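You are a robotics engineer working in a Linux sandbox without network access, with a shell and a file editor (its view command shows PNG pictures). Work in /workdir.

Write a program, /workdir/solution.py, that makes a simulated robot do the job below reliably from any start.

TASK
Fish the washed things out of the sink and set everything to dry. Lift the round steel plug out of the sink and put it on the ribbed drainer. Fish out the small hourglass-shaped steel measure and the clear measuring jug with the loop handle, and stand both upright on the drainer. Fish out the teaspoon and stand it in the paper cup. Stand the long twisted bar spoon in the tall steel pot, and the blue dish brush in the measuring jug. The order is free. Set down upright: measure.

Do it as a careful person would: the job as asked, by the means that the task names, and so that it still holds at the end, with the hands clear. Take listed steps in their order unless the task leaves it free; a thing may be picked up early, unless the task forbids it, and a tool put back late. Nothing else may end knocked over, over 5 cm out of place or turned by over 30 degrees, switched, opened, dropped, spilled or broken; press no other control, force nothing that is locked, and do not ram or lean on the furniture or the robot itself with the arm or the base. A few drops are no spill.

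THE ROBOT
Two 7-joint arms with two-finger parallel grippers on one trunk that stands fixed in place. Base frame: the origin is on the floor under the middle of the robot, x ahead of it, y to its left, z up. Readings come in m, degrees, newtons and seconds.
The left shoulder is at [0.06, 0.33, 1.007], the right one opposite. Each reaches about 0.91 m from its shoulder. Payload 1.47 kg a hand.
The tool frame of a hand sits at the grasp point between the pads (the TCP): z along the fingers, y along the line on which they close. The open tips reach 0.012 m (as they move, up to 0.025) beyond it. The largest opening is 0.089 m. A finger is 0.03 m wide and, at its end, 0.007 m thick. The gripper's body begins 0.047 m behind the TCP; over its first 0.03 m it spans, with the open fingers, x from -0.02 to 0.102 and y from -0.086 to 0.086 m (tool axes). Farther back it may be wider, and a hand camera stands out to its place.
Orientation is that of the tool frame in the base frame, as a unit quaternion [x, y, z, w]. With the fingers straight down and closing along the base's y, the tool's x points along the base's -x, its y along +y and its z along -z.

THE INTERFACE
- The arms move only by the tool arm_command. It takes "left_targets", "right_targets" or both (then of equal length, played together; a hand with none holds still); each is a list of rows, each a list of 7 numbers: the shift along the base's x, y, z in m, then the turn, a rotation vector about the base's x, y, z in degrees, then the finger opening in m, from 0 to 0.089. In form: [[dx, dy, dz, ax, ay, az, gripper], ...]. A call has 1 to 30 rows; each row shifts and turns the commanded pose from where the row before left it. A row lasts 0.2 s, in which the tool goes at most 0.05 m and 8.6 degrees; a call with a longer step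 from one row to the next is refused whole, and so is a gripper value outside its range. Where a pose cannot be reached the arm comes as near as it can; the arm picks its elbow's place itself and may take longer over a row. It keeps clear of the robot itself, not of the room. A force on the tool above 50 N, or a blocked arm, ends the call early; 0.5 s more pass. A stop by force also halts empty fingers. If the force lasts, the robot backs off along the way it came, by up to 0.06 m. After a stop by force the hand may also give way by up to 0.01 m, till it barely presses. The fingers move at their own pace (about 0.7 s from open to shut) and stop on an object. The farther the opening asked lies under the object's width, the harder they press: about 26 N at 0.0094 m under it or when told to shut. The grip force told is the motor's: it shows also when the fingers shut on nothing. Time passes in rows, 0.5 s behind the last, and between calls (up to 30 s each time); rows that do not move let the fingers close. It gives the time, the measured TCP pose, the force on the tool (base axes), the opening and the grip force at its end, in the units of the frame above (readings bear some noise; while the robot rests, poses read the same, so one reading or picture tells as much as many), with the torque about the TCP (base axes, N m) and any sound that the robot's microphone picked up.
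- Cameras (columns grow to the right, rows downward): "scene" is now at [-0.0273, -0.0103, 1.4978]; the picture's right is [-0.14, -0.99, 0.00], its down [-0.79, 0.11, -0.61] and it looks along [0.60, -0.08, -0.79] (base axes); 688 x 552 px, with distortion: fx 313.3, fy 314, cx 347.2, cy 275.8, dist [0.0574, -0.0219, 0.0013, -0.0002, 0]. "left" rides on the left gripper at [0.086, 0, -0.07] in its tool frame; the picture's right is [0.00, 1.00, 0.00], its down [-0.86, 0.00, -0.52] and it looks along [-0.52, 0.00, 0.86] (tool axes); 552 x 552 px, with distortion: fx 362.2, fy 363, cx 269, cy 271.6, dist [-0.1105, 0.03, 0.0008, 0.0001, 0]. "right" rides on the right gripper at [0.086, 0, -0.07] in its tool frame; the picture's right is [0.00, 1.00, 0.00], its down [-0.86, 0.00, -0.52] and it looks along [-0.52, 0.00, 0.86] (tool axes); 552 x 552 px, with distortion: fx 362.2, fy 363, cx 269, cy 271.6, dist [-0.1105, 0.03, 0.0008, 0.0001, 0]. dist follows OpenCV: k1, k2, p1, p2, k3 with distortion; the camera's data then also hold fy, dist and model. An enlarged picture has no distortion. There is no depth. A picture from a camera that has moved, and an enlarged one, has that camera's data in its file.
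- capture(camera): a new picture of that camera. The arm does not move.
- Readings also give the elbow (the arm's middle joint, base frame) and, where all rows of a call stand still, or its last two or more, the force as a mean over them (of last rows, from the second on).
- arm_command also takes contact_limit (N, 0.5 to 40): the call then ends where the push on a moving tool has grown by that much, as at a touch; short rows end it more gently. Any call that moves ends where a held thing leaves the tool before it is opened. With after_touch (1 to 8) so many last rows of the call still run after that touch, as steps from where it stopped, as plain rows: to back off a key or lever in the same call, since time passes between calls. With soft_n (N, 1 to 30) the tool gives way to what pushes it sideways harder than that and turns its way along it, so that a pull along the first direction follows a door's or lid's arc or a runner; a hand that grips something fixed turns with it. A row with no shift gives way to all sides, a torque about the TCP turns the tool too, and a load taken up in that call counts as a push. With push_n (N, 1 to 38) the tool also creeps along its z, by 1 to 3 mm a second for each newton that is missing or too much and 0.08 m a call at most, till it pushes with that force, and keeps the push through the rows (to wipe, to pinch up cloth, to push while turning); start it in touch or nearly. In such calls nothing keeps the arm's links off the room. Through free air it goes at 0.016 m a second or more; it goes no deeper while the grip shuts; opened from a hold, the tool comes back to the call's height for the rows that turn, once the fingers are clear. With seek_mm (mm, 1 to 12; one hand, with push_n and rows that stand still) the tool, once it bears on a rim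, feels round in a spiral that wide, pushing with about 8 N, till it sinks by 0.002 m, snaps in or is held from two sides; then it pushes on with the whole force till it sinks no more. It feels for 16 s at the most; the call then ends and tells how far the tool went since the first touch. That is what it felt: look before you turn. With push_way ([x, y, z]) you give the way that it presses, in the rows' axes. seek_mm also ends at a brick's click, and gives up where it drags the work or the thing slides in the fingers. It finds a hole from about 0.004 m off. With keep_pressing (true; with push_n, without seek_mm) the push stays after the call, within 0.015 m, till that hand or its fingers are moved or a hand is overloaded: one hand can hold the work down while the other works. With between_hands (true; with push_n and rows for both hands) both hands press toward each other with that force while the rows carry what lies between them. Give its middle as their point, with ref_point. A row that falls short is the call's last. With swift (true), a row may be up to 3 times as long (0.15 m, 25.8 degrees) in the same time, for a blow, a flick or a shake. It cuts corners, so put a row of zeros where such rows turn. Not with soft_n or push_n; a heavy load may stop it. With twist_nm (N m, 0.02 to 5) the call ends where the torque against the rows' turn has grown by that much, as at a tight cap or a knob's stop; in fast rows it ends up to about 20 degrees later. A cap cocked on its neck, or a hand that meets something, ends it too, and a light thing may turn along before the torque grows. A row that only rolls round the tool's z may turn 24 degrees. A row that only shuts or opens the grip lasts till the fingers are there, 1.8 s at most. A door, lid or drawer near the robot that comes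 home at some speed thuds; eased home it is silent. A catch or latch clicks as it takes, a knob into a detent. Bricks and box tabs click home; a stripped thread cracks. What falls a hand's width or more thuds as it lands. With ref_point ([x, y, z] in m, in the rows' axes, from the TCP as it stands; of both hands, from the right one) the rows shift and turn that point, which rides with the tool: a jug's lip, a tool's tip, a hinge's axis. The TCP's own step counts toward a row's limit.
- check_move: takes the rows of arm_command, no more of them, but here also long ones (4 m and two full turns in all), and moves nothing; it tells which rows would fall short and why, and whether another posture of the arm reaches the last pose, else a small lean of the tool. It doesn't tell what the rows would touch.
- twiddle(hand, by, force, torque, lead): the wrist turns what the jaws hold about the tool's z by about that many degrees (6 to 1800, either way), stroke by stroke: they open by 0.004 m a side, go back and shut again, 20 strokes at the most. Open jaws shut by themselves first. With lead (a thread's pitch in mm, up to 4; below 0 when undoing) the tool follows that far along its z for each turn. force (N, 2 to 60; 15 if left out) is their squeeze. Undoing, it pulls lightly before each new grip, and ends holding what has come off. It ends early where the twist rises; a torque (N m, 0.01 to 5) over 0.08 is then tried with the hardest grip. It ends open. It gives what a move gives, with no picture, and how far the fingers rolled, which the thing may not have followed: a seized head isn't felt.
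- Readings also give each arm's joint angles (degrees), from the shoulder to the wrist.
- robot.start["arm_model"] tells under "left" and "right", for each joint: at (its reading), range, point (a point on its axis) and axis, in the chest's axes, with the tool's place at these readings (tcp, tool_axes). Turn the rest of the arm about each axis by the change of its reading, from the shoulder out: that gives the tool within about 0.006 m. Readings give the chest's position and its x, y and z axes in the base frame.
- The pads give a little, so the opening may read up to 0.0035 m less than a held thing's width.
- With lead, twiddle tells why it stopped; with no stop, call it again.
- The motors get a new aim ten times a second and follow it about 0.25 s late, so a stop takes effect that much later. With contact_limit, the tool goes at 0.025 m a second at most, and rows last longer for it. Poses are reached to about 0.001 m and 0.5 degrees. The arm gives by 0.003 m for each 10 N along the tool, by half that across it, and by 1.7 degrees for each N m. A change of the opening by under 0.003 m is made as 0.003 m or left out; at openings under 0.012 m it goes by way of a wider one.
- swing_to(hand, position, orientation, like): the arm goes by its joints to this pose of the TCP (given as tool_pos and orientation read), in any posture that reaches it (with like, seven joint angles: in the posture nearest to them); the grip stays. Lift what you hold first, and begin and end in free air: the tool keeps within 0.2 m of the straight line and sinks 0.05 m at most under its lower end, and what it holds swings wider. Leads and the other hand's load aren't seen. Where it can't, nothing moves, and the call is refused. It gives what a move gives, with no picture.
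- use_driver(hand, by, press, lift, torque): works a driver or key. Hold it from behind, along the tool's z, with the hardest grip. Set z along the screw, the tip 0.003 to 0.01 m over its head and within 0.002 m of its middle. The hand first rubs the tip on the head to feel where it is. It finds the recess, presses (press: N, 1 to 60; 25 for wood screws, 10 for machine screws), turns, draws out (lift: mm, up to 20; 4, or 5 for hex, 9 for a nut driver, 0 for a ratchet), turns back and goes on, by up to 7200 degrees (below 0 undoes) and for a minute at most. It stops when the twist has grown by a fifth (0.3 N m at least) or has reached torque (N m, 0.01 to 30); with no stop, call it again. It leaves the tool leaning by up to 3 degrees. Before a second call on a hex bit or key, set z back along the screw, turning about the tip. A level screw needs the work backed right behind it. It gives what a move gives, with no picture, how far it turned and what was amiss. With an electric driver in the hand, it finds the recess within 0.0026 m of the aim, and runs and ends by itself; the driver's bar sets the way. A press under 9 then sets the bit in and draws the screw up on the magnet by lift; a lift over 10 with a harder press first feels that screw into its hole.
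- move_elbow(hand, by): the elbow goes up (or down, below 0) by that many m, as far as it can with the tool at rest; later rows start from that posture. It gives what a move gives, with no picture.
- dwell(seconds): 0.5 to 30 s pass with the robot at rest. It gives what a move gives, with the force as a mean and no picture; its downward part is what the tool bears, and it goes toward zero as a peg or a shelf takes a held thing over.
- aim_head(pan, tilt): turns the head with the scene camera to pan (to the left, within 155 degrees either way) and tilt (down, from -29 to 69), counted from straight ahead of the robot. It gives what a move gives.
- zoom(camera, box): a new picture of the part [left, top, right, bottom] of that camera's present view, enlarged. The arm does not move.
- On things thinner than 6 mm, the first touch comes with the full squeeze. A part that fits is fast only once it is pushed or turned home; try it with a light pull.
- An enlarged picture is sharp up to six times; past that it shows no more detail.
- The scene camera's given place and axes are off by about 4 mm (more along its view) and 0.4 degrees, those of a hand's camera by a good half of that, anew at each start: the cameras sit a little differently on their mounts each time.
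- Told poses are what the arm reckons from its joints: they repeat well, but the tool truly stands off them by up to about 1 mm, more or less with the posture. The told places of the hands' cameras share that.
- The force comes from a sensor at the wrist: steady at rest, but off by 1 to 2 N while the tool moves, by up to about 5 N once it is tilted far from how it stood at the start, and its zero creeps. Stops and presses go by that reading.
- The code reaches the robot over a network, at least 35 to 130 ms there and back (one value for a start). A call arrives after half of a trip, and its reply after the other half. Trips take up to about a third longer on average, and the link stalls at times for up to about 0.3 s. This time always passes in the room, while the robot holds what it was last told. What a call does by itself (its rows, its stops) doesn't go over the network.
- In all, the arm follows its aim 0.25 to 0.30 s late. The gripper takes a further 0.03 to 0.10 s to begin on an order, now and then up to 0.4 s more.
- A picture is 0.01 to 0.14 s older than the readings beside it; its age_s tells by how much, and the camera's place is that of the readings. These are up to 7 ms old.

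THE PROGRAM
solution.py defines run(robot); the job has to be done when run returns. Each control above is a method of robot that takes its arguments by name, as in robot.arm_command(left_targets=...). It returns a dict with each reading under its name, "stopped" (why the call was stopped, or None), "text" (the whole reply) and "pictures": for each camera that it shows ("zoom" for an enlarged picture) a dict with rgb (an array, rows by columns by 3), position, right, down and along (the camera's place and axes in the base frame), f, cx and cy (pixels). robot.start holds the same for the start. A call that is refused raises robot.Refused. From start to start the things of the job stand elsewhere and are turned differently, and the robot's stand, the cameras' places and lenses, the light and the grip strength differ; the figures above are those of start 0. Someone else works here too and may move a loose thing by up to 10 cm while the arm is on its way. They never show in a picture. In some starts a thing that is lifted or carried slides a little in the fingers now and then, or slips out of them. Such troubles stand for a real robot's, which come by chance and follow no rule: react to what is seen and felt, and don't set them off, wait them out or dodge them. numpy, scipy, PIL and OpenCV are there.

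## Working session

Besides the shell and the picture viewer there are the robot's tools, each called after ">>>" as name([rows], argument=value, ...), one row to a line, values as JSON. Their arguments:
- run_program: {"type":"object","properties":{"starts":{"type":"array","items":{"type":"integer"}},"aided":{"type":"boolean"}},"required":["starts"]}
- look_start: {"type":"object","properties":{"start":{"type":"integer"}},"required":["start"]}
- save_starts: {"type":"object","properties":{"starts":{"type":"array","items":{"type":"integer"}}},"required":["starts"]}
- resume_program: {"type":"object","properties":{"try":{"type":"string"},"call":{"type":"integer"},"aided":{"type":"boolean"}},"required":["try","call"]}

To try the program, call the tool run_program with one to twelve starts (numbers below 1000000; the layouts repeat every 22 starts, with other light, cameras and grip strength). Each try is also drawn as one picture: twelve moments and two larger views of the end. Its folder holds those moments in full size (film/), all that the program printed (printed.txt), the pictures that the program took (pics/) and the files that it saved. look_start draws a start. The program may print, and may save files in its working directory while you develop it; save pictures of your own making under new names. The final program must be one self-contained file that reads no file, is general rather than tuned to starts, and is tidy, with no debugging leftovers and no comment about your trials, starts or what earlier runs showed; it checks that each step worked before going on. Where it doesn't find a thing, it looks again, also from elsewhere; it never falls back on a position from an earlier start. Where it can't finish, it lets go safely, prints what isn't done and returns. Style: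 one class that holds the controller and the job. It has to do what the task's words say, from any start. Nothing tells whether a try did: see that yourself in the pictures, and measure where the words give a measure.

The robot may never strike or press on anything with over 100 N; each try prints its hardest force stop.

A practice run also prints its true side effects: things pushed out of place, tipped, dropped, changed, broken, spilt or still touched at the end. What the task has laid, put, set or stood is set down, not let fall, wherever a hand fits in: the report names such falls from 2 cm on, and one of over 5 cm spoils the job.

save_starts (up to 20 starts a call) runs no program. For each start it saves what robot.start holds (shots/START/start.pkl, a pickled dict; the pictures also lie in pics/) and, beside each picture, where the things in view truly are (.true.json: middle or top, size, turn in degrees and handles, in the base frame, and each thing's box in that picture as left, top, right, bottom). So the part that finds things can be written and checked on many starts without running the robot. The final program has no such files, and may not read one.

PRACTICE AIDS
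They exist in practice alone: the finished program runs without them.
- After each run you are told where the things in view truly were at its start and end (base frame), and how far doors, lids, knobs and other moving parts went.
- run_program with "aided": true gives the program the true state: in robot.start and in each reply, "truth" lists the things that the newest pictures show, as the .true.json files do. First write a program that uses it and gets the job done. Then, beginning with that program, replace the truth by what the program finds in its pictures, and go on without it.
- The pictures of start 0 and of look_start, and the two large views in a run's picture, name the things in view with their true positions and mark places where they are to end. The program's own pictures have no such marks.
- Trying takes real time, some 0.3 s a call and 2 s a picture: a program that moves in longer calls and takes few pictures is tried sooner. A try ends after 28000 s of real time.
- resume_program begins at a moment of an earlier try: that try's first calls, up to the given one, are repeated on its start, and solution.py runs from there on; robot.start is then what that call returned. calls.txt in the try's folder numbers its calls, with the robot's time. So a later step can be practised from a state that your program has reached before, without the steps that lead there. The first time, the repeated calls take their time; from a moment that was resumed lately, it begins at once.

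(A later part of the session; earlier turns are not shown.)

```bash
cd /workdir && sed -n 700,1135p solution.py
```

```text
        for name, pose in self.things.items():
            if name not in (load and load[0], self.held()):
                reach = slice(4, free_end if name == near else None)
                local = (places[:, reach] - pose[:3, 3]) @ pose[:3, :3]
                distance = cone_distance(local, SHAPES[name])
                if name in HOLLOWS:
                    distance = np.maximum(distance, -cone_distance(local, HOLLOWS[name]))
                least = np.minimum(least, (distance - radii[reach]).min(1))
        selves = [ball_gaps(places[:, body:], radii[body:], places[:, :16], radii[:16]) + 0.01,
                  ball_gaps(places[:, 18:body], radii[18:body], places[:, :8], radii[:8]),
                  ball_gaps(places[:, 6:], radii[6:], HEAD_BALLS[:, :3], HEAD_BALLS[:, 3])]
        other = self.other(hand)
        other_places, other_radii = self.robot_balls(other, PARKED if alone else self.joints(other),
                                                     load=self.load[other])
        selves.append(ball_gaps(places[:, 6:], radii[6:], other_places, other_radii) - 0.02)
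        return np.minimum.reduce([least] + selves)

    @staticmethod
    def other(hand):
        return HANDS[1 - HANDS.index(hand)]

    def along_line(self, hand, q, goals, **how):
        """Follows straight tool paths from postures q; gives the end postures and the least gap on each."""
        start = self.tool_at(hand, q)
        shift, spin = gap(start, goals)
        steps = 1 + int(max(norm(shift).max() / 0.025, norm(spin).max() / 0.12))
        least = np.full(len(q), np.inf)
        for t in np.arange(1, steps + 1) / steps:
            before = q
            q, good = self.solve(hand, frame(turn(spin * t) @ start[:, :3, :3], start[:, :3, 3] + shift * t), q, 3)
            good &= np.abs(q - before).max(1) < 0.35
            least = np.minimum(least, np.where(good, self.clearance(hand, q, **how), -1))
        return q, least

    # ------------------------------------------------------------------ motion

    def route(self, hand, start, goal, margin):
        """Postures that lead from start to goal with the margin kept: two random trees, then short cuts."""
        load = self.load[hand]
        ends = np.array([start, goal])
        at_ends = self.clearance(hand, ends, load=load) - 0.002
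        lever = np.array([0.7, 0.7, 0.5, 0.6, 0.3, 0.35, 0.2])

        def free_part(a, b):
            q = a + (b - a) * np.linspace(0, 1, 2 + int(np.abs(b - a) @ lever / 0.025))[1:, None]
            away = norm((q[:, None] - ends) * lever)
            need = (np.where(away < 0.1, at_ends, np.maximum(at_ends, -0.008)) + 0.08 * away).min(1)
            return q[np.cumprod(self.clearance(hand, q, load=load) >= np.minimum(need, margin)).astype(bool)], len(q)

        def free(a, b):
            part, whole = free_part(a, b)
            return len(part) == whole

        def grow(tree, target):
            parent = np.argmin(norm((np.array([node for node, _ in tree]) - target) * lever))
            part, whole = free_part(tree[parent][0], target)
            if len(part) == whole or len(part) > 2:
                tree.append((part[-1 if len(part) == whole else -2], parent))
            return len(part) == whole

        def branch(tree):
            nodes, index = [], len(tree) - 1
            while index is not None:
                nodes.append(tree[index][0])
                index = tree[index][1]
            return nodes

        if free(start, goal):
            return [goal]
        trees = [(start, None)], [(goal, None)]
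        low, high = self.arms[hand]['range']
        for count in range(400):
            target = start + (goal - start) * self.random.random() + self.random.normal(0, 0.25 + count / 600, 7)
            target[[1, 3]] -= 0.2 * self.random.random(2)
            target = np.clip(target, np.maximum(low + 0.25, (-2, -2, -2, 0.4, -3, -3, -3)), high - 0.25)
            grow(trees[count % 2], target)
            if grow(trees[1 - count % 2], trees[count % 2][-1][0]):
                break
        else:
            return None
        path = branch(trees[0])[::-1] + branch(trees[1])[1:]
        for _ in range(3):
            path = [q for a, b in zip(path, path[1:]) for q in np.linspace(a, b, 4, endpoint=False)] + [goal]
            kept = [0]
            while kept[-1] < len(path) - 1:
                kept.append(next((j for j in range(len(path) - 1, kept[-1] + 1, -1) if free(path[kept[-1]], path[j])),
                                 kept[-1] + 1))
            path = [path[j] for j in kept]
        return path[1:]

    def swing(self, hand, goal):
        """Takes the arm through free air to a posture."""
        path = next(filter(None, (self.route(hand, self.joints(hand), goal, margin)
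                                  for margin in (0.045, 0.028, 0.015))), None)
        if path is None:
            raise RuntimeError(f'no free way for the {hand} arm')
        while path:
            if self.swing_leg(hand, path[0]):
                path.pop(0)

    def swing_leg(self, hand, goal):
        """Swings as far towards a posture as the tool's way stays nearly straight; tells if it is there."""
        start = self.joints(hand)
        for parts in (1, 2, 3, 5, 8):
            q = np.linspace(start, start + (goal - start) / parts, 12)
            tools = self.tool_at(hand, q)
            way = tools[:, :3, 3]
            winding = norm(way - np.linspace(way[0], way[-1], 12)).max() > 0.08
            sinking = way[:, 2].min() < min(way[0, 2], way[-1, 2]) - 0.025
            whirling = self.load[hand] and np.abs(q[-1] - start).max() > 1.35
            if parts < 8 and (winding or sinking or whirling):
                continue
            try:
                reply = self.robot.swing_to(hand=hand, position=way[-1].tolist(), like=np.degrees(q[-1]).tolist(),
                                            orientation=Rotation.from_matrix(tools[-1, :3, :3]).as_quat().tolist())
            except self.robot.Refused:
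                continue
            self.state = {**self.state, **reply}
            if reply['stopped']:
                raise RuntimeError(f"the {hand} arm stopped: {reply['stopped']}")
            return parts == 1
        raise RuntimeError(f'the {hand} arm will not swing there')

    def glide(self, hand, goal, step=0.025, touch=None):
        """Moves the tool straight to a pose; with touch (newtons) it stops at a contact and tells so."""
        shift, spin = gap(self.tool(hand), goal)
        count = 1 + int(max(norm(shift) / step, norm(spin) / 0.08))
        row = [*map(float, shift / count), *map(float, np.degrees(spin) / count), self.opening[hand]]
        for first in range(0, count, 30):
            rows = {hand + '_targets': [row] * min(30, count - first)}
            reply = self.call('arm_command', **rows, **({'contact_limit': touch} if touch else {}))
            if reply['stopped']:
                if touch and 'as much as was asked' in reply['stopped']:
                    return True
                raise RuntimeError(f"the {hand} arm stopped: {reply['stopped']}")
        if self.short_of(hand, goal) > 0.01:
            raise RuntimeError(f'the {hand} arm fell short')
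        return False

    def set_fingers(self, hand, opening):
        self.opening[hand] = float(opening)
        self.call('arm_command', **{hand + '_targets': [[0, 0, 0, 0, 0, 0, self.opening[hand]]] * 2})

    def park(self, hand):
        if norm(self.tool(hand)[:3, 3] - self.tool_at(hand, PARKED)[0, :3, 3]) > 0.02:
            self.swing(hand, PARKED)

    # ----------------------------------------------------------------- looking

    def blocked(self, eye, points, balls):
        """Whether the balls hide each of the points from an eye."""
        places, radii = balls
        rays = points - eye
        along = np.clip((rays @ (places - eye).T) / (rays * rays).sum(1)[:, None], 0, 1)
        return (norm(eye + along[..., None] * rays[:, None] - places) < radii).any(1)

    def vantage(self, target, distance, way, hands=HANDS):
        """Takes a free hand to where its camera sees the target from about that distance and way."""
        lean, bearing, roll, share = grid((0, 14, 28), range(0, 360, 60), range(0, 360, 45), (1, 0.8))
        keep = (lean > 0) | (bearing == 0)
        lean, bearing, roll, share = lean[keep], bearing[keep], roll[keep], share[keep]
        base = Rotation.align_vectors([-unit(np.array(way, float))], [Z])[0].as_matrix()
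        sight = base @ about(Z, bearing) @ about(Y, lean) @ about(Z, roll - bearing)
        eyes = target - (distance * share)[:, None] * sight[:, :, 2]
        axes = sight @ about(X, np.array(-7.0)) @ CAMERA_AXES.T
        goals = frame(axes, eyes - axes @ CAMERA_PLACE)
        rays = eyes[:, None] + (target - eyes)[:, None] * np.linspace(0, 0.85, 12)[:, None]
        price = (lean / 20) ** 2 + 4 * (1 - share) + 150 * np.maximum(0.03 - self.room_distance(rays)[:, :9].min(1), 0)
        for name, pose in self.things.items():
            if norm((pose[:3, 3] - target)[:2]) > 0.03:
                price += 3 * (cone_distance((rays - pose[:3, 3]) @ pose[:3, :3], SHAPES[name]).min(1) < 0.02)
        options = []
        for hand in hands:
            q, index = self.postures(hand, goals)
            if self.load[hand] or not len(q):
                continue
            other = self.other(hand)
            room = self.clearance(hand, q, OPEN, alone=not self.load[other])
            cost = price[index] + self.strain(q) + 0.25 * norm(q - self.joints(hand)) + 40 * np.maximum(0.06 - room, 0)
            if self.load[other]:
                places, radii = self.robot_balls(other, self.joints(other))
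                count = len(ARM_BALLS) + len(BODY_BALLS)
                cost += 5 * self.blocked(target, eyes[index], (places[0, :count], radii[:count] + 0.01))
            options += [(cost[i], hand, q[i]) for i in np.argsort(cost + 100 * (room < 0.03))[:3] if room[i] >= 0.03]
        for _, hand, q in sorted(options, key=lambda option: option[0]):
            try:
                if not self.load[self.other(hand)]:
                    self.park(self.other(hand))
                if self.opening[hand] < OPEN:
                    self.set_fingers(hand, OPEN)
                self.swing(hand, q)
                return hand
            except RuntimeError as setback:
                print('looking from elsewhere:', setback)
        return None

    def snap(self, camera, level, points=None):
        """A view of a level from a camera, enlarged round the points if there are any."""
        lens = self.robot.start['pictures'][camera]
        size = np.array(lens['rgb'].shape[1::-1])
        middle = half = size / 2
        if points is not None:
            local = carry(np.linalg.inv(self.head), points)
            spots = local[:, :2] / np.maximum(local[:, 2:], 0.01)
            spots = spots * lens['f'] * (1 + lens['dist'][0] * norm(spots)[:, None] ** 2) + (lens['cx'], lens['cy'])
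            half = half * np.clip((np.ptp(spots, axis=0) / size).max(), 1 / 6, 1)
            middle = np.clip((spots.min(0) + spots.max(0)) / 2, half, size - half)
        box = [int(edge) for edge in (*(middle - half), *(middle + half))]
        return self.as_view(self.call('zoom', camera=camera, box=box)['pictures']['zoom'], camera, level)

    def as_view(self, picture, camera, level):
        """A picture with its camera's pose, and with a mask of where the level can be seen in it."""
        told = frame(np.transpose([picture['right'], picture['down'], picture['along']]), picture['position'])
        view = SimpleNamespace(rgb=picture['rgb'], f=picture['f'], centre=np.array([picture['cx'], picture['cy']]),
                               camera=camera, level=level, told=told, pose=told @ self.mounts[camera], fields={},
                               seen=np.ones(picture['rgb'].shape[:2], np.float32))
        if level == FLOOR:
            rim = hoop((*BASIN_MIDDLE, DECK), 0.05, 40, BASIN_HALF - 0.043)
            view.seen = covered(view, carry(self.sink, rim[:, :3]), 1)
        for name in set(OPAQUE) & set(self.things) - self.unsure:
            view.seen *= past_wall(view, name, self.things[name], -0.0035)
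        for hand in HANDS:
            (places,), radii = self.robot_balls(hand, self.joints(hand), self.width(hand))
            local = carry(np.linalg.inv(view.pose), places)
            for spot, radius, depth, distance in zip(project(view, places), radii, local[:, 2], norm(local)):
                if depth > 0.03 and distance > radius + 0.02:
                    size = view.f * (radius + 0.003) * np.sqrt(distance / depth) / depth
                    cv2.circle(view.seen, [round(value) for value in spot], int(size), 0, -1)
        return view

    def middle(self, level):
        """The pose of the middle of the basin's floor or of the drainer."""
        return self.sink @ frame(place=(*(BASIN_MIDDLE if level == FLOOR else (0, 0)), level))

    def find_sink(self):
        """Looks round with the head for the sink unit."""
        for hand in HANDS:
            self.park(hand)
        for pan, tilt in ((-5, 50), (-5, 42), (20, 50), (-30, 50)):
            self.call('aim_head', pan=pan, tilt=tilt)
            view = self.snap('scene', DRAINER)
            headings = frame(about(Z, np.arange(-6, 7, 1.5)))
            poses = scan([view], 'sink', headings, frame(place=(0.6, -0.05, 0)), (0.55, 0.95), 0.006)
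            poses, scores = fit([view], 'sink', poses, level_freedom('sink', frame()), self.random, count=8)
            if scores.max() > 0.45:
                self.head, self.sink = view.told, poses[scores.argmax()]
                return
        raise RuntimeError('the sink is not to be seen')

    def calibrate(self, views):
        """Fits the pose of the sink unit and how the cameras sit on their mounts to views of both levels."""
        edges = MODELS['sink'][0]
        doubts = np.outer((1.7, 1, 1), (0.002, 0.002, 0.002, 0.003, 0.003, 0.003))

        def unpack(rows):
            mounts = nudge(rows[:, 3:].reshape(-1, 3, 6) * doubts).swapaxes(0, 1)
            return self.sink @ nudge(0.004 * rows[:, :3] @ np.eye(6)[[0, 1, 5]]), dict(zip(CAMERAS, mounts))

        def score(trials):
            sinks, mounts = unpack(trials[0])
            total = -0.5 * norm(trials[:, :, 3:]) ** 2
            for view in views:
                poses = view.pose @ np.linalg.inv(view.told @ mounts[view.camera]) @ sinks
                total += support(view, edges[(edges[:, 2] < 0.8) == (view.level == FLOOR)], poses, play)[0].sum(1)
            return total

        best = np.zeros((1, 21))
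        for play, spread in ((0.005, 0.8), (0.0025, 0.4), (0.001, 0.25)):
            best = climb(score, best, spread, 14, self.random)
        (self.sink,), mounts = unpack(best)
        self.mounts = {camera: mount for camera, (mount,) in mounts.items()}
        for view in views:
            view.pose, view.fields = view.told @ self.mounts[view.camera], {}

    def survey(self, level, ways):
        """Views of a level from the head, and from a hand along each way."""
        middle = self.middle(level)
        for hand in HANDS:
            self.park(hand)
        views = [self.snap('scene', level, carry(middle, np.transpose(grid((-0.25, 0.25), (-0.25, 0.25), (0, 0.2)))))]
        for x, y in ways:
            hand = self.vantage(middle[:3, 3], 0.5, (x + (0.1 if level == FLOOR else -0.2), y, 1))
            if hand:
                views.append(self.snap(hand, level))
        return views

    def past_ribs(self, name, views):
        """Copies of views with the drainer's ribs masked, unless the thing is so thin that it could lie on one."""
        if name in SPOONS or all(view.level == FLOOR for view in views):
            return [masked(view, 1) for view in views]
        ribs = [carry(self.sink, np.transpose(grid((x - 0.007, x + 0.007), (-0.22, 0.22), (0.893,)))) for x in RIBS]
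        return [masked(view, 1 - np.max([covered(view, rib, 0) for rib in ribs], 0)) for view in views]

    def missed(self, name, poses):
        """How often the fingers have reached in vain for a thing at about each of the poses."""
        return sum(displacement(name, poses, pose) < 0.02 for pose in self.misses[name])

    def odds(self, name, poses, shows, level):
        """What speaks for a thing at each of the poses, beside how they look now.

        It is likelier near where it left the hand, and less so where the fingers have missed it,
        or where the first views showed much the same before it could have been there.
        """
        odds = -0.1 * self.missed(name, poses)
        if name not in self.left_at:
            return odds
        before = likeness(self.past_ribs(name, self.first_views[level]), shows, poses, 0.0012)
        elsewhere = norm(poses[:, :3, 3] - self.taken_from[name]) > SPAN[name]
        near = np.exp(-(norm(poses[:, :2, 3] - self.left_at[name][:2]) / 0.15) ** 2)
        return odds + 0.1 * near - 0.7 * np.maximum(before - 0.2, 0) * elsewhere

    def sightings(self, name, views):
        """Poses where views of one level may show a thing, with scores that allow for how likely each is."""
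        level, clear, found = views[0].level, self.past_ribs(name, views), []
        rests = RESTS[name] + (PROPPED.get(name, []) if len(views) > 3 else [])
        for rest in rests if self.tries else rests[:1]:
            freedom, shows, fallen = level_freedom(name, rest), looks(name, rest), rest[2, 2] < 1
            headings = frame(about(Z, np.arange(0, 360, np.degrees(0.0045 / SPAN[name]) if freedom[5] else 360)))
            poses = scan(clear, shows, headings @ rest, self.middle(level), (0.3, 0.3), 0.003)
            poses, scores = fit(clear, shows, poses, np.ones(6) if fallen and name in HOLDER else freedom, self.random)
            if name == 'jug':
                poses = (poses[cheapest(-scores, 3), None] @ headings).reshape(-1, 4, 4)
                poses, scores = fit(clear, shows, poses, freedom, self.random)
            scores += self.odds(name, poses, shows, level) - 0.12 * fallen
            sunk = (self.room_distance(carry(poses, BALLS[name][:, :3]) + 0.012 * Z) < -0.003).any(1)
            afloat = np.array([self.ground(pose[:3, 3]) != level for pose in poses])
            found += zip(scores[~sunk & ~afloat], poses[~sunk & ~afloat])
        if level == DRAINER and name in self.left_at and name in HOLDER and self.settled(HOLDER[name]):
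            score, pose = self.standing(name, clear)
            found.append((score + self.odds(name, pose[None], name + ' handle', level)[0], pose))
        return found

    def standing(self, name, views):
        """The best score and pose for a long thing that stands in its holder."""
        holder, places = HOLDER[name], self.leaning_places(name)[0]
        if holder in OPAQUE:
            views = [masked(view, past_wall(view, holder, self.things[holder], 0.005)) for view in views]
        if self.settled(name):
            places = np.concatenate([places, np.tile(self.things[name], (len(places) // 3, 1, 1))])
        trials = self.random.normal(0, (0.003, 0.006, 0.006, 0.3, 0.06, 0.06), (16000, 6))
        poses = self.random.choice(places, len(trials)) @ nudge(trials)
        poses = np.r_[places, poses[self.stands_in(name, poses)]]
        poses, scores = fit(views, name + ' handle', poses, np.ones(6), self.random, count=12)
        scores *= self.stands_in(name, poses)
        return scores.max(), poses[scores.argmax()]

    def clashes(self, name, pose):
        """What speaks against a thing at a pose that reaches into sure ones; a dropped one may lie across low ones."""
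        others = set(self.things) - self.unsure - {name, CONTENT.get(name), self.held()}
        if HOLDER.get(name) in others and self.stands_in(name, pose):
            others.remove(HOLDER[name])
        return sum(0.25 if name in self.dropped and other not in HOLLOWS else 9
                   for other in others if overlap(name, pose, other, self.things[other]))

    def locate(self, levels, least):
        """Finds what it can of the things that are not sure, the plainest first, holders before what stands in them."""
        for long in (False, True):
            found = [(score, name, pose) for name in SHAPES if name in self.unsure and (name in HOLDER) == long
                     for views in levels for score, pose in self.sightings(name, views)]
            while found := [(score, name, pose) for score, name, pose in found
                            if name in self.unsure and score > least and score - self.clashes(name, pose) > least]:
                _, name, pose = max(found, key=lambda sighting: sighting[0] - self.clashes(*sighting[1:]))
                if name in self.things and displacement(name, pose, self.things[name]) < 0.006:
                    self.trusted.add(name)
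                self.things[name] = pose
                self.unsure.remove(name)

    def search(self):
        """Looks from more and more places till the things that are not sure are found, and forgets the rest."""
        levels = {FLOOR: [], DRAINER: []}
        for ways, least in zip(SURVEY_WAYS, FOUND):
            for level, views in levels.items():
                views += self.survey(level, ways)
            if not self.things:
                self.calibrate(levels[FLOOR] + levels[DRAINER])
                self.first_views = levels
            for name in self.things:
                self.confirm(name, levels[self.ground(self.things[name][:3, 3])], name in OPAQUE)
            self.locate(levels.values(), least)
            if not self.unsure:
                return
        print('not to be found:', ', '.join(sorted(self.unsure)))
        self.things = {name: pose for name, pose in self.things.items() if name not in self.unsure}
        self.unsure.clear()

    def glance(self, hand, place):
        """Views of what lies round a place, from a hand as it stands and from the head."""
        level = self.ground(place)
        points = np.transpose(grid((-0.16, 0.16), (-0.16, 0.16), (0, 0.2))) + (*place[:2], level)
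        return [self.snap(hand, level), self.snap('scene', level, points)]

    def side_view(self, hand, target):
        """A list with a view from the other hand of what a loaded hand hides, if there is one to be had."""
        other, side = self.other(hand), unit(self.tool(hand)[:3, 1] * (1, 1, 0))
        side *= np.sign(side @ (self.arms[other]['point'][0] - target))
        views = [self.snap(other, self.ground(target))] if self.vantage(target, 0.4, side + 0.8 * Z, [other]) else []
        self.park(other)
        return views

    def in_place(self, name, views, needed, leeway):
        """Whether a thing is still in place. One that is needed has to show there, another must not show elsewhere."""
        believed, clear = self.things[name], self.past_ribs(name, views)
        if name in HOLDER and self.settled(name):
            if needed:
                score, self.things[name] = self.standing(name, views)
            return not needed or score > FOUND[0]
        if not needed and (name in self.trusted or likeness(clear, looks(name, believed), believed, 0.003) > 0.5):
            return True
        pose, score = follow(clear, name, believed, 0.008 * level_freedom(name, believed), self.random)
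        shift = displacement(name, pose, believed)
        if shift < leeway and score > SHOWN + 10 * max(shift - 0.008, 0):
            self.things[name] = pose if needed else believed
            return True
        if needed and name not in self.trusted and in_sight(views, name, believed):
            return False
        rival = max(0.78, 1.4 * score * (shift < leeway))
        return not any(other > rival and place[2, :3] @ believed[2, :3] > 0.9
                       and 0.015 < norm((place - believed)[:3, 3]) < 0.13 and not self.clashes(name, place)
                       for other, place in self.sightings(name, views))

    def confirm(self, name, views, needed, leeway=0.02):
        """Counts a thing that is out of place as not sure, and with it what stands in it."""
        if name != self.held() and name not in self.unsure and not self.in_place(name, views, needed, leeway):
            self.unsure.update([name], filter(self.settled, [CONTENT.get(name)]))

    def check(self, views, needed, around=None, leeway=0.02):
        """Makes sure that the needed things, and those around a place, are still in place."""
        doubted = set(self.unsure)
        for name, pose in self.things.items():
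            if name in needed or around is not None and norm(pose[:3, 3] - (*around[:2], views[0].level)) < 0.25:
                self.confirm(name, views, name in needed, leeway if name in needed else 0.02)
        if self.unsure - doubted:
            raise RuntimeError('not where expected: ' + ', '.join(sorted(self.unsure - doubted)))

    # ---------------------------------------------------------------- planning
```

```bash
cd /workdir && sed -n 1135,1465p solution.py
```

```text
    def ground(self, place):
        """Height of the surface under a place."""
        local = (place - self.sink[:3, 3]) @ self.sink[:3, :3]
        return FLOOR if outside_box(local[:2] - BASIN_MIDDLE, BASIN_HALF, 0.05) < 0.01 else DRAINER

    def stands_in(self, name, poses):
        """Whether a long thing at each of the poses stands in its holder."""
        body = SHAPES[HOLDER[name]][0]
        places = carry(np.linalg.inv(self.things[HOLDER[name]]) @ poses, BALLS[name][:, :3])
        within = (cone_distance(places, [body]) < 0.004) | (places[..., 2] > body[1][2] - 0.004)
        return within.all(-1) & (np.abs((places[..., 2] - BALLS[name][:, 3]).min(-1) - 0.006) < 0.013)

    def settled(self, name):
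        """Whether a thing is where it is to end."""
        if name not in self.things or name == self.held():
            return False
        if name in HOLDER:
            return self.settled(HOLDER[name]) and self.stands_in(name, self.things[name])
        local = np.linalg.inv(self.sink) @ self.things[name]
        on_drainer = outside_box(local[:2, 3], DRAINER_HALF, 0.03) < -SHAPES[name][0][2]
        return name not in ORDER or on_drainer and name not in self.dropped and (name == 'plug' or local[2, 2] > 0.9)

    def jaws(self, name):
        """How wide a thing is where it is gripped as it last lay, and how wide the fingers open for it."""
        return JAWS[looks(name, self.things[name])]

    @staticmethod
    def low_grips(axes, spots, level, width):
        """Tool poses that put the lowest corner of the shut fingers on a level, with the pads round the spots."""
        reach, half = finger_reach(width), width / 2 + 0.005
        corners = np.array([(x, y, reach - 0.002) for x in (-0.013, 0.013) for y in (-half, half)])
        side = -0.011 * np.clip(axes[:, 2, 0] / 0.06, -1, 1)
        places = spots - axes[:, :, 0] * side[:, None] - axes[:, :, 2] * (reach - 0.004)
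        places[:, 2] = level + 0.002 - (corners @ axes[:, 2].T).min(0)
        return frame(axes, places)

    @staticmethod
    def pinches(sites, tilt, flip, depth):
        """Tool poses that close along the y of the sites, tilted about it and so far along the fingers."""
        axes = about(Y, tilt) @ DOWN @ about(Z, flip)
        return sites @ frame(axes, depth[:, None] * axes[:, :, 2])

    def handle_grips(self, name, pose, any_way):
        along = (-0.012, -0.03, 0.005) if any_way and name == 'teaspoon' else HANDLES[name]
        tilts = (-30, -15, -4, 15, 30) if any_way else (-18, -4, 15, 30, 42, 52)
        x, tilt, roll, flip = grid(along, tilts, (0, -10, 10, -20, 20), (0, 180))
        most = {'teaspoon': 10 * (x > -0.02), 'bar spoon': 0, 'brush': 10 + 10 * any_way}[name]
        x, tilt, roll, flip = (values[np.abs(roll) <= most] for values in (x, tilt, roll, flip))
        spine = np.array([end for cone in SHAPES[name][:2] for end in cone[:2]])
        axes = heading(pose[:3, :3] @ (spine[1] - spine[0])) @ about(X, roll) @ about(Y, -tilt) @ DOWN @ about(Z, flip)
        spots = carry(pose, np.stack([x, 0 * x, np.interp(x, spine[:, 0], spine[:, 2])], 1))
        level = np.maximum(self.ground(pose[:3, 3]) + (0.002 if name == 'brush' else 0), spots[:, 2] - 0.013)
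        # The teaspoon's handle lies so low at its end that only fingers pointing towards the bowl get a firm hold.
        shallow = (name == 'teaspoon') & (tilt < 0) & (x < 0)
        leaning = np.abs(tilt) / 45 if any_way else ((tilt - 30) / (16 if name == 'teaspoon' else 60)) ** 2
        price = (roll / 8) ** 2 + leaning + 1.5 * shallow + 20 * np.abs(x - along[0])
        return self.low_grips(axes, spots, level, JAWS[name][0]), price

    def jug_grips(self, pose):
        """Grips on the jug's rim and, where it lies on its side, on its handle."""
        round_rim, tilt, flip, depth = grid([a * s for a in (45, 65, 90, 110, 130) for s in (-1, 1)],
                                            (0, -20, 20, -35, 35, -48, 48), (0, 180), (0.016, 0.004))
        wall = frame(Rotation.from_euler('xz', (-3.6, -90), True).as_matrix(), (0.056, 0, 0.145))
        grips = pose @ self.pinches(frame(about(Z, round_rim)) @ wall, tilt, flip, depth)
        price = (tilt / 35) ** 2 + 2 * (np.abs(tilt) > 35) + 80 * (0.016 - depth)
        price += 0.3 * ((np.abs(round_rim) - 80) / 45) ** 2
        if pose[2, 2] > 0.5:
            return grips, price
        tilt, flip, height = grid((55, 65, 80, 95, 110), (0, 180), (0.06, 0.075))
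        sites = pose @ frame(about(Z, np.array(90.0)), np.outer(height, Z) + 0.0945 * X)
        axes = self.pinches(sites, tilt * np.sign(pose[2, 1]), flip, 0 * tilt)[:, :3, :3]
        level = np.maximum(self.ground(pose[:3, 3]) + 0.005, sites[:, 2, 3] - 0.014)
        return np.r_[grips, self.low_grips(axes, sites[:, :3, 3], level, 0.009)], np.r_[price, tilt / 100]

    def grips(self, name, any_way=False):
        """Tool poses that grip a thing, and what speaks against each."""
        pose, kind = self.things[name], looks(name, self.things[name])
        if name in HOLDER:
            return self.handle_grips(name, pose, any_way)
        if name == 'jug':
            return self.jug_grips(pose)
        if kind == name:
            bearing, tilt, flip, depth = grid(range(0, 180, 30), (0, -15, 15, -30, 30, -42, 42), (0, 180),
                                              (0,) if name == 'plug' else (0.006, -0.002, -0.01))
            grips = self.pinches(frame(about(Z, bearing), pose[:3, 3] + 0.088 * Z), tilt, flip, depth)
            if name == 'plug':
                return self.low_grips(grips[:, :3, :3], pose[:3, 3], pose[2, 3] + 0.012, 0.018), (tilt / 25) ** 2
            return grips, (tilt / 35) ** 2 + 80 * (0.006 - depth)
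        tilt, roll, flip = grid((0, -15, 15, -30, 30, -42, 42), (0, -10, 10, -20, 20), (0, 180))
        middle = pose[:3, 3] + (0.036 if name == 'measure' else 0.004) * pose[:3, 2]
        grips = self.pinches(frame(heading(pose[:3, 2]) @ about(X, roll), middle), tilt, flip, 0 * tilt)
        reach = finger_reach(JAWS[kind][0])
        grips = shifted(grips, (0.009 - reach) * grips[:, :3, 2])
        tips = carry(grips, finger_balls(JAWS[kind][1])[:4, :3])[..., 2].min(1) - 0.005
        sunk = np.maximum(self.ground(middle) + 0.002 - tips, 0)
        price = np.where(sunk > 0.005, np.inf, 150 * sunk + (tilt / 50) ** 2 + (roll / 15) ** 2)
        return shifted(grips, sunk[:, None] * Z), price

    @staticmethod
    def tightness(room):
        """What speaks against so little room."""
        price = 1.5 * (np.maximum(0.03 - room, 0) / 0.02) ** 2 + 1000 * np.maximum(0.005 - room, 0)
        return np.where(room < 0.001, np.inf, price)

    def picks(self, name, hand, grips, price, opening):
        """Ways for a hand to come to the grips, best first: cost, posture before the approach, and which grip."""
        q, index = self.postures(hand, grips)
        if not len(q):
            return []
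        room = self.clearance(hand, q, opening, near=name, alone=True)
        cost = price[index] + self.strain(q)
        best = cheapest(cost + self.tightness(room), 80)
        if not len(best):
            return []
        q, index, room, cost = q[best], index[best], room[best], cost[best]
        there = grips[index]
        before, on_way = self.along_line(hand, q, shifted(there, -0.09 * there[:, :3, 2]), opening=opening,
                                         near=name, alone=True)
        _, on_lift = self.along_line(hand, q, shifted(there, 0.05 * Z), opening=min(opening, self.jaws(name)[0]),
                                     near=name, alone=True)
        waiting = self.clearance(hand, before, opening, alone=True)
        cost += self.tightness(np.minimum.reduce([room, on_way, on_lift, waiting])) + 0.5 * self.strain(before)
        return [(cost[i], before[i], index[i]) for i in cheapest(cost)]

    def spacings(self, name, poses, level):
        """How far a thing at each of the poses keeps from each other thing on its level, seen from above."""
        places = carry(poses, BALLS[name][:, :3])[..., :2]
        return {other: ball_gaps(places, BALLS[name][:, 3], carry(pose, BALLS[other][:, :3])[:, :2], BALLS[other][:, 3])
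                for other, pose in self.things.items() if other != name and self.ground(pose[:3, 3]) == level}

    def edge_gaps(self, name, poses, level):
        """How far a thing at each of the poses keeps from the edge of a level."""
        middle, half = (BASIN_MIDDLE, BASIN_HALF) if level == FLOOR else (np.zeros(2), DRAINER_HALF)
        places = carry(np.linalg.inv(self.sink) @ poses, BALLS[name][:, :3])[..., :2]
        return (-outside_box(places - middle, half, 0.03) - BALLS[name][:, 3]).min(1)

    def crowding(self, name, poses, level):
        """What speaks against each of the poses for a thing on a level: edges, the drain and other things near it."""
        inside = self.edge_gaps(name, poses, level)
        off_drain = norm(carry(np.linalg.inv(self.sink) @ poses, BALLS[name][:, :3])[..., :2] - DRAIN).min(1)
        price = np.where(inside < 0.025, np.inf, 20 * np.maximum(0.06 - inside, 0))
        price += np.interp(off_drain, (0.045, 0.06, 0.09), (8, 0.6, 0))
        for other, apart in self.spacings(name, poses, level).items():
            wanted = 0.2 if other in self.unsure else 0.09 if self.settled(CONTENT.get(other, other)) else 0.13
            price += np.where(apart < 0.025, np.inf, (np.maximum(wanted - apart, 0) / 0.06) ** 2)
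        return price

    def attitude(self, name):
        """The way of resting on a level that is nearest to how a thing last lay."""
        return max(RESTS[name], key=lambda rest: rest[2, :3] @ self.things[name][2, :3])

    @contextmanager
    def out_of_the_way(self, name, attitude):
        """Plans as if a thing rested in an attitude on the drainer's level, but far off."""
        pose, self.things[name] = self.things[name], shifted(self.middle(DRAINER) @ attitude, 9 * X)
        try:
            yield self.things[name]
        finally:
            self.things[name] = pose

    def free_spots(self, name, attitude, level):
        """Poses for a thing on free parts of the drainer or the basin's floor, and what speaks against each."""
        x, y, bearing = grid(np.arange(-0.2, 0.21, 0.025), np.arange(-0.175, 0.18, 0.025), range(0, 360, 30))
        poses = self.middle(level) @ frame(about(Z, bearing), np.stack([x, y, 0 * x], 1)) @ attitude
        along_ribs = (name in SPOONS and level == DRAINER) * np.sin(np.radians(bearing)) ** 4
        price = self.crowding(name, poses, level) + 1.5 * along_ribs
        return poses[np.isfinite(price)], price[np.isfinite(price)]

    def leaning_places(self, name):
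        """Poses for a long thing in its holder, foot to one side and shaft near the rim on the other."""
        holder = HOLDER[name]
        (_, _, bottom), _, narrow, _ = HOLLOWS[holder][0]
        (_, _, top), wide = SHAPES[holder][0][1], SHAPES[holder][0][3] - 0.003
        balls = BALLS[name]
        bearing, spin, play, short = grid(range(0, 360, 30), range(0, 360, 45), (0.007, 0.013, 0.019),
                                          (0, 0.008) if name == 'teaspoon' else (0,))
        lean = np.full(len(spin), 20.0)
        for _ in range(4):
            axes = about(Y, 90 + lean) @ about(X, spin)
            places = balls[:, :3] @ axes.transpose(0, 2, 1)
            rise = bottom + short - (places[..., 2] - balls[:, 3]).min(1)
            height = places[..., 2] + rise[:, None]
            foot, at_rim = height < 0.05, np.exp(-((height - top) / 0.02) ** 2)
            middle = (places[..., 1] * foot).sum(1) / foot.sum(1)
            radius = narrow + (wide - narrow) * height / top - play[:, None] - balls[:, 3]
            chord = np.sqrt(np.maximum(radius ** 2 - (places[..., 1] - middle[:, None]) ** 2, 0))
            shift = np.where(foot, -chord - places[..., 0], -1).max(1)
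            spare = ((chord - places[..., 0] - shift[:, None]) * at_rim).sum(1) / at_rim.sum(1)
            lean = lean + np.degrees(spare / top) * 0.8
        poses = frame(about(Z, bearing), self.things[holder][:3, 3]) @ frame(axes, np.stack([shift, -middle, rise], 1))
        return poses, 50 * (play - 0.007) + 50 * short

    def destinations(self, name):
        """Where a thing may end: poses, their price, the shift to over each, and what it may touch there."""
        if name not in HOLDER:
            poses, price = self.free_spots(name, self.attitude(name) if name == 'plug' else frame(), DRAINER)
            return poses, price, np.tile(0.06 * Z, (len(poses), 1)), True
        (poses, price), holder = self.leaning_places(name), HOLDER[name]
        foot = carry(poses, BALLS[name][np.argmax(BALLS[name][:, 0]), None, :3])[:, 0]
        rise = (self.things[holder][:3, 3] - foot) * (0.7, 0.7, 0) + (SHAPES[holder][0][1][2] + 0.03) * Z
        return poses, price, rise, holder

    def onward_spots(self, name, attitude):
        """Free spots on both levels for a thing in an attitude, priced with the move on from there to its end."""
        poses, price = map(np.concatenate, zip(*(self.free_spots(name, attitude, level) for level in (DRAINER, FLOOR))))
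        best = cheapest(price + 2 * self.random.random(len(price)), 500)
        poses, price, onward = poses[best], price[best], price[best] + 20
        with self.out_of_the_way(name, attitude) as pose:
            (grips, flaws), destinations = self.grips(name), self.destinations(name)
            for hand, i in product(HANDS, cheapest(flaws + 0.3 * self.random.random(len(flaws)), 10)):
                grip = np.linalg.inv(pose) @ grips[i]
                for putting, *_ in self.puts(name, hand, grip, destinations)[:1]:
                    for cost, _, spot in self.picks(name, hand, poses @ grip, price, self.jaws(name)[1]):
                        onward[spot] = min(onward[spot], cost + flaws[i] + putting)
        return poses, onward

    def stopovers(self, name):
        """Like destinations, for laying a thing down where a better grip can take it on."""
        tipped = name in ('jug', 'measure') and self.things[name][2, 2] < 0.5
        attitudes = [self.attitude(name)] + ([frame()] if tipped else [])
        poses, price = map(np.concatenate, zip(*(self.onward_spots(name, attitude) for attitude in attitudes)))
        return poses, price, np.tile(0.06 * Z, (len(poses), 1)), True

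    def puts(self, name, hand, grip, places):
        """Ways to put a gripped thing on one of the places, best first.

        Each gives its cost, the posture over the place, and the thing's pose there and at the place.
        """
        (poses, price, rise, near), load, width = places, (name, np.linalg.inv(grip)), self.jaws(name)[0]
        tools = poses @ grip
        stretch = np.maximum(np.abs(norm(self.wrists(hand, tools)) - 0.48) - 0.14, 0)
        likely = cheapest(price + (stretch / 0.05) ** 2 + 0.5 * self.random.random(len(price)), 300)
        q, index = self.postures(hand, tools[likely])
        if not len(q):
            return []
        index = likely[index]
        room = self.clearance(hand, q, width + 0.012, load, near, alone=True)
        cost = price[index] + self.strain(q)
        best = cheapest(cost + self.tightness(room), 40)
        if not len(best):
            return []
        q, index, room, cost = q[best], index[best], room[best], cost[best]
        there = tools[index]
        above, on_way = self.along_line(hand, q, shifted(there, rise[index]), opening=width, load=load,
                                        near=near, alone=True)
        _, leaving = self.along_line(hand, q, self.way_out(name, there), opening=width + 0.016, near=name, alone=True)
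        waiting = self.clearance(hand, above, width, load, alone=True)
        cost += self.tightness(np.minimum.reduce([room, on_way, leaving, waiting + 0.005])) + 0.5 * self.strain(above)
        if near in self.things:
            (arms, radii), points = self.robot_balls(hand, above), carry(self.things[near], BALLS[near][:, :3])
            cost += [2 * self.blocked(HEAD_BALLS[0, :3], points, (arm, radii)).mean() ** 2 for arm in arms]
        return [(cost[i], above[i], shifted(poses[index[i]], rise[index[i]]), poses[index[i]]) for i in cheapest(cost)]

    @staticmethod
    def way_out(name, tools):
        return shifted(tools, -0.07 * tools[..., :3, 2] + (0.015 if name in HOLDER else 0) * Z)

    def plan(self, name, aim):
        """The cheapest way to move a thing to its end or to a stopover."""
        places = self.destinations(name) if aim == 'end' else self.stopovers(name)
        grips, price = self.grips(name, aim != 'end')
        misses = self.missed(name, self.things[name])
        price = price + 3 * (aim != 'end') + misses * self.random.uniform(6, 7, len(price))
        best = Move(np.inf, name, aim)
        for hand in HANDS:
            tried = []
            for cost, before, index in self.picks(name, hand, grips, price, self.jaws(name)[1]):
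                grip = np.linalg.inv(self.things[name]) @ grips[index]
                if cost >= best.cost or len(tried) == 10:
                    break
                if all(norm(gap(grip, other)[1]) > 0.15 for other in tried):
                    tried.append(grip)
                    for putting, *_ in self.puts(name, hand, grip, places)[:1]:
                        if cost + putting < best.cost:
                            best = Move(cost + putting, name, aim, hand, before, grip)
        return best

    def drags(self, name, shifts):
        """For each shift, the cheapest move that drags a lying thing by it."""
        pose, (point, height) = self.things[name], DRAGS[name]
        level, spot = self.ground(pose[:3, 3]), carry(pose, np.array([point]))[0]
        bearing, tilt = grid(range(0, 360, 15), (-42, -30, -15, 15, 30, 42))
        touches = self.low_grips(about(Z, bearing) @ about(Y, tilt) @ DOWN, spot, spot[2] + height, 0)
        price = 8 + np.minimum(0.5 * self.crowding(name, shifted(pose, shifts), level), 6)
        from_edge = min(0.02, self.edge_gaps(name, pose[None], level)[0] - 0.002)
        for share in (0.2, 0.4, 0.6, 0.8, 1):
            poses = shifted(pose, share * shifts)
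            price[self.edge_gaps(name, poses, level) < from_edge] = np.inf
            for other, apart in self.spacings(name, poses, level).items():
                price[apart < min(0.015, self.spacings(name, pose, level)[other] - 0.002)] = np.inf
        moves, how = [Move(np.inf, name, 'drag')] * len(shifts), {'opening': 0, 'near': name, 'alone': True}
        for hand in HANDS:
            for cost, before, index in self.picks(name, hand, touches, (tilt / 45) ** 2, 0)[:4]:
                touch = touches[index]
                q, _ = self.along_line(hand, before[None], touch[None], **how)
                _, room = self.along_line(hand, np.tile(q, (len(shifts), 1)), shifted(touch, shifts), **how)
                for i, total in enumerate(cost + price + self.tightness(room)):
                    if total < moves[i].cost:
                        moves[i] = Move(total, name, 'drag', hand, before, np.linalg.inv(pose) @ touch, shifts[i])
        return moves

    def plan_drag(self, name):
        """The cheapest way to draw a lying thing to where it can be gripped, or else just into the open."""
        bearing, length = grid(range(0, 360, 15), (0.05, 0.08, 0.11))
        shifts = about(Z, bearing)[:, :, 0] * length[:, None]
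        moves, (grips, flaws) = self.drags(name, shifts), self.grips(name, True)
        costs = np.array([move.cost for move in moves]) + 20 * (0.11 - length)
        index, grip = grid(cheapest(costs, 30), cheapest(flaws + 2 * self.random.random(len(flaws)), 100))
        onward, grips, price = costs + 15, shifted(grips[grip], shifts[index]), costs[index] + flaws[grip]
        with self.out_of_the_way(name, self.attitude(name)):
            for hand in HANDS:
                for cost, _, i in self.picks(name, hand, grips, price, self.jaws(name)[1]):
                    onward[index[i]] = min(onward[index[i]], cost)
        return moves[onward.argmin()]._replace(cost=onward.min())

    def next_move(self, names):
        """The first easy move among the things, or else the cheapest of all."""
        moves = []
        for aim, worth_it, easy in (('end', 0, 5), ('stopover', 7, 9), ('drag', 12, 0)):
            for name in names:
                hard = all(move.cost > worth_it for move in moves if move.name == name)
                lying = name in HOLDER or name in DRAGS and self.things[name][2, 2] < 0.5
                if aim == 'end' or hard and self.laid_aside[name] < 4 and (aim != 'drag' or lying):
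                    moves.append(self.plan_drag(name) if aim == 'drag' else self.plan(name, aim))
                    if moves[-1].cost < easy:
                        return moves[-1]
        return min(moves, key=lambda move: move.cost)

    # ---------------------------------------------------------------- handling
```

```bash
cd /workdir && sed -n 1463,1690p solution.py
```

```text
    # ---------------------------------------------------------------- handling

    def feel_down(self, hand, goal, beyond):
        """Goes to just over a pose, then down till it touches, at most so far beyond; tells if it touched."""
        if self.glide(hand, shifted(goal, 0.006 * Z), step=0.005, touch=5):
            return True
        return self.glide(hand, shifted(goal, -beyond * Z), step=0.001, touch=3)

    def reach(self, move, opening):
        """Brings the fingers down to a thing, making sure on the way that it is still there."""
        name, hand = move.name, move.hand
        self.park(self.other(hand))
        self.set_fingers(hand, opening)
        self.swing(hand, move.before)
        self.way_back[hand], place = self.tool(hand), self.things[name][:3, 3]
        self.check(self.glance(hand, place), [name], place, 0.006)
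        goal = self.things[name] @ move.grip
        self.glide(hand, shifted(goal, -0.035 * goal[:3, 2]), step=0.015)
        self.check(self.glance(hand, place), [name], leeway=0.006)
        goal = self.things[name] @ move.grip
        self.unsure.add(name)
        self.misses[name].append(self.things[name])
        feel = name in SPOONS or move.aim == 'drag'
        touched = self.feel_down(hand, goal, 0.004) if feel else self.glide(hand, goal, step=0.005, touch=5)
        if touched and self.short_of(hand, goal) > (0.015 if move.aim == 'drag' else 0.009):
            raise RuntimeError(f'the fingers met something before the {name}')
        return goal

    def holds(self, hand, name):
        return self.width(hand) > 0.0015 and abs(self.width(hand) - self.jaws(name)[0]) < 0.012

    def take(self, move):
        name, hand = move.name, move.hand
        goal = self.reach(move, self.jaws(name)[1])
        if name in SPOONS and (self.tool(hand) - goal)[2, 3] > 0.0018:  # One finger stands on something beside it.
            self.set_fingers(hand, self.jaws(name)[0] + 0.008)
            self.glide(hand, shifted(goal, -0.002 * Z), step=0.001, touch=3)
        self.set_fingers(hand, 0)
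        tool = self.tool(hand)
        if not self.holds(hand, name) or self.glide(hand, shifted(tool, 0.015 * Z), step=0.005, touch=20):
            self.set_fingers(hand, self.jaws(name)[1])
            raise RuntimeError(f'the grip missed the {name}')
        self.unsure.remove(name)
        self.misses[name].clear()
        self.taken_from.setdefault(name, self.things[name][:3, 3])
        self.load[hand], self.move, self.stalls = (name, np.linalg.inv(tool) @ self.things[name]), move, 0
        self.way_back[hand] = shifted(tool, 0.05 * Z)
        self.glide(hand, self.way_back[hand], step=0.01)
        self.way_back[hand] = None

    def drag(self, move):
        """Draws a thing out into the open with a finger tip pressed on it."""
        self.reach(move, 0)
        rows = [[0] * 7] * 2 + [[*map(float, move.shift / 15), 0, 0, 0, 0]] * 15
        self.way_back[move.hand] = shifted(self.tool(move.hand), move.shift + 0.04 * Z)
        self.call('arm_command', **{move.hand + '_targets': rows}, push_n=3, push_way=[0, 0, -1])
        self.laid_aside[move.name] += 1
        self.misses[move.name].pop()
        self.back_off(move.hand)

    def inspect_load(self, hand, views):
        """Sees how the load sits in the fingers, with the other hand too if need be; gives how far it has slid."""
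        (name, held), tool = self.load[hand], self.tool(hand)
        if not self.holds(hand, name):
            raise RuntimeError(f'the {name} is no longer in the fingers')
        if name == 'teaspoon' and self.width(hand) < 0.005:  # It has rolled onto its edge and shows too little.
            return 0
        views, believed = self.past_ribs(name, views), tool @ held
        pose, score = follow(views, name, believed, IN_FINGERS, self.random, tool)
        if score < SHOWN or displacement(name, pose, believed) > 0.012:
            views += self.past_ribs(name, self.side_view(hand, believed[:3, 3]))
            pose, score = follow(views, name, believed, IN_FINGERS, self.random, tool)
        if score < SHOWN and name == 'jug':  # Hanging by its rim, it can swing far.
            pose, score = follow(views, name, believed, 2 * IN_FINGERS, self.random, tool, wary=False)
        if score > SHOWN:
            self.load[hand] = name, np.linalg.inv(tool) @ pose
        return displacement(name, self.load[hand][1], held)

    def choose_put(self, hand):
        """The best way to put the load down, and whether that is where it is to end."""
        name, grip = self.load[hand][0], np.linalg.inv(self.load[hand][1])
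        final = self.move.aim == 'end' and not self.unsure and self.stalls < 3
        options = final and self.puts(name, hand, grip, self.destinations(name))
        if not options:
            final, options = False, self.puts(name, hand, grip, self.stopovers(name))
        if not options:
            raise RuntimeError(f'there is no place for the {name} with this grip')
        return options[0], final

    def put(self, hand):
        """Sets the load down where it is to go, or else where it can be taken up anew."""
        name = self.held()
        self.park(self.other(hand))
        for _ in range(3):
            (_, above, hover, pose), final = self.choose_put(hand)
            holder = [HOLDER[name]] if final and name in HOLDER else []
            self.swing(hand, above)
            views, before = self.glance(hand, pose[:3, 3]), dict(self.things)
            if holder and not in_sight(views, *holder, self.things[HOLDER[name]]):
                views += self.side_view(hand, self.things[HOLDER[name]][:3, 3] + 0.1 * Z)
            slid = self.inspect_load(hand, views)
            self.check(views, holder, pose[:3, 3])
            if slid < 0.008:
                break
        rise = (hover - pose)[:3, 3]
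        pose = shifted(pose, sum((self.things[other] - before[other])[:3, 3] for other in holder))
        goal = pose @ np.linalg.inv(self.load[hand][1])
        self.way_back[hand] = shifted(goal, rise)
        self.glide(hand, self.way_back[hand], step=0.01)
        if not self.glide(hand, shifted(goal, 0.2 * rise), step=0.01, touch=5):
            self.feel_down(hand, goal, 0.002 if holder == ['cup'] else 0.012)
        if self.short_of(hand, goal) > 0.03:
            self.unsure.update(holder)
            raise RuntimeError(f'the {name} met something on its way down')
        self.things[name], self.left_at[name], self.load[hand], self.looked_over = pose, pose[:3, 3], None, False
        self.trusted.discard(name)
        self.dropped.discard(name)
        self.laid_aside[name] += not final
        self.way_back[hand] = self.way_out(name, self.tool(hand))
        self.set_fingers(hand, min(self.jaws(name)[0] + 0.018, OPEN))
        self.glide(hand, self.way_back[hand], step=0.01)
        self.way_back[hand] = self.tool(hand)
        self.check(self.glance(hand, pose[:3, 3]), holder + [name])
        self.way_back[hand] = None

    def back_off(self, hand):
        """Takes a hand from among the things, the way it came and then upwards."""
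        if self.way_back[hand] is None:
            return
        goal, self.way_back[hand] = self.way_back[hand], None
        self.glide(hand, goal, step=0.01, touch=12)
        if not self.load[hand]:
            goals = shifted(self.tool(hand), np.outer((0.16, 0.1, 0.05), Z))
            _, room = self.along_line(hand, np.tile(self.joints(hand), (3, 1)), goals)
            if room.max() > 0.01:
                self.glide(hand, goals[np.argmax(room > 0.01)])

    # ----------------------------------------------------------------- the job

    def unload(self, hand):
        """Notes that a hand's load has left it without having been set down."""
        name, held = self.load[hand]
        place = self.left_at[name] = (self.tool(hand) @ held)[:3, 3]
        self.things[name], self.load[hand] = frame(place=(*place[:2], self.ground(place))), None
        self.unsure.add(name)
        self.dropped.add(name)
        self.trusted.clear()
        if self.way_back[hand] is None:
            self.way_back[hand] = self.tool(hand)

    def recover(self):
        """Notes a lost load and takes the hands clear."""
        self.call('dwell', seconds=1)
        for hand in HANDS:
            if self.load[hand] and not self.holds(hand, self.load[hand][0]):
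                self.unload(hand)
            self.back_off(hand)

    def step(self):
        """Does what is due next; tells whether there was anything to do."""
        due = [name for name in ORDER if name in self.things and not self.settled(name) and self.tries[name] < 10
               and (name not in HOLDER or self.settled(HOLDER[name]))]
        if self.held():
            self.stalls += 1
            (self.put if self.stalls < 6 else self.let_go)(self.move.hand)
        elif self.unsure:
            self.search()
        elif due:
            move = self.next_move(due)
            self.tries[move.name] += 1
            if not np.isfinite(move.cost):
                self.unsure.update(due)
                self.tries.update(due * 2)
                raise RuntimeError('no way to take up: ' + ', '.join(due))
            (self.drag if move.aim == 'drag' else self.take)(move)
        elif not self.looked_over:
            self.looked_over = True
            self.unsure = set(SHAPES) - set(self.things)
            self.check(self.survey(DRAINER, SURVEY_WAYS[0][:1]), list(filter(self.settled, SHAPES)))
        else:
            return False
        return True

    def let_go(self, hand):
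        """Lowers a load till it touches, opens the fingers and parks the arm."""
        if self.load[hand]:
            tool = self.tool(hand)
            self.glide(hand, shifted(tool, (self.ground(tool[:3, 3]) - tool[2, 3]) * Z), touch=3)
            self.set_fingers(hand, min(self.width(hand) + 0.02, OPEN))
            self.way_back[hand] = tool
            self.unload(hand)
        self.back_off(hand)
        self.park(hand)

    def attempt(self, action, *arguments):
        """Gives what an action gives, or None after telling what went wrong."""
        try:
            return action(*arguments)
        except (RuntimeError, LookupError, ValueError) as setback:
            print('setback:', setback)
            return None

    def run(self):
        self.attempt(self.find_sink)
        for _ in range(80 * (self.sink is not None)):
            outcome = self.attempt(self.step)
            if outcome is None:
                self.attempt(self.recover)
            elif not outcome:
                break
        for hand in HANDS:
            self.attempt(self.let_go, hand)
        left = [name for name in ORDER if name in self.unsure or not self.settled(name)]
        print('not done: ' + ', '.join(left) if left else 'everything is set to dry')


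def run(robot):
    SinkJob(robot).run()
```

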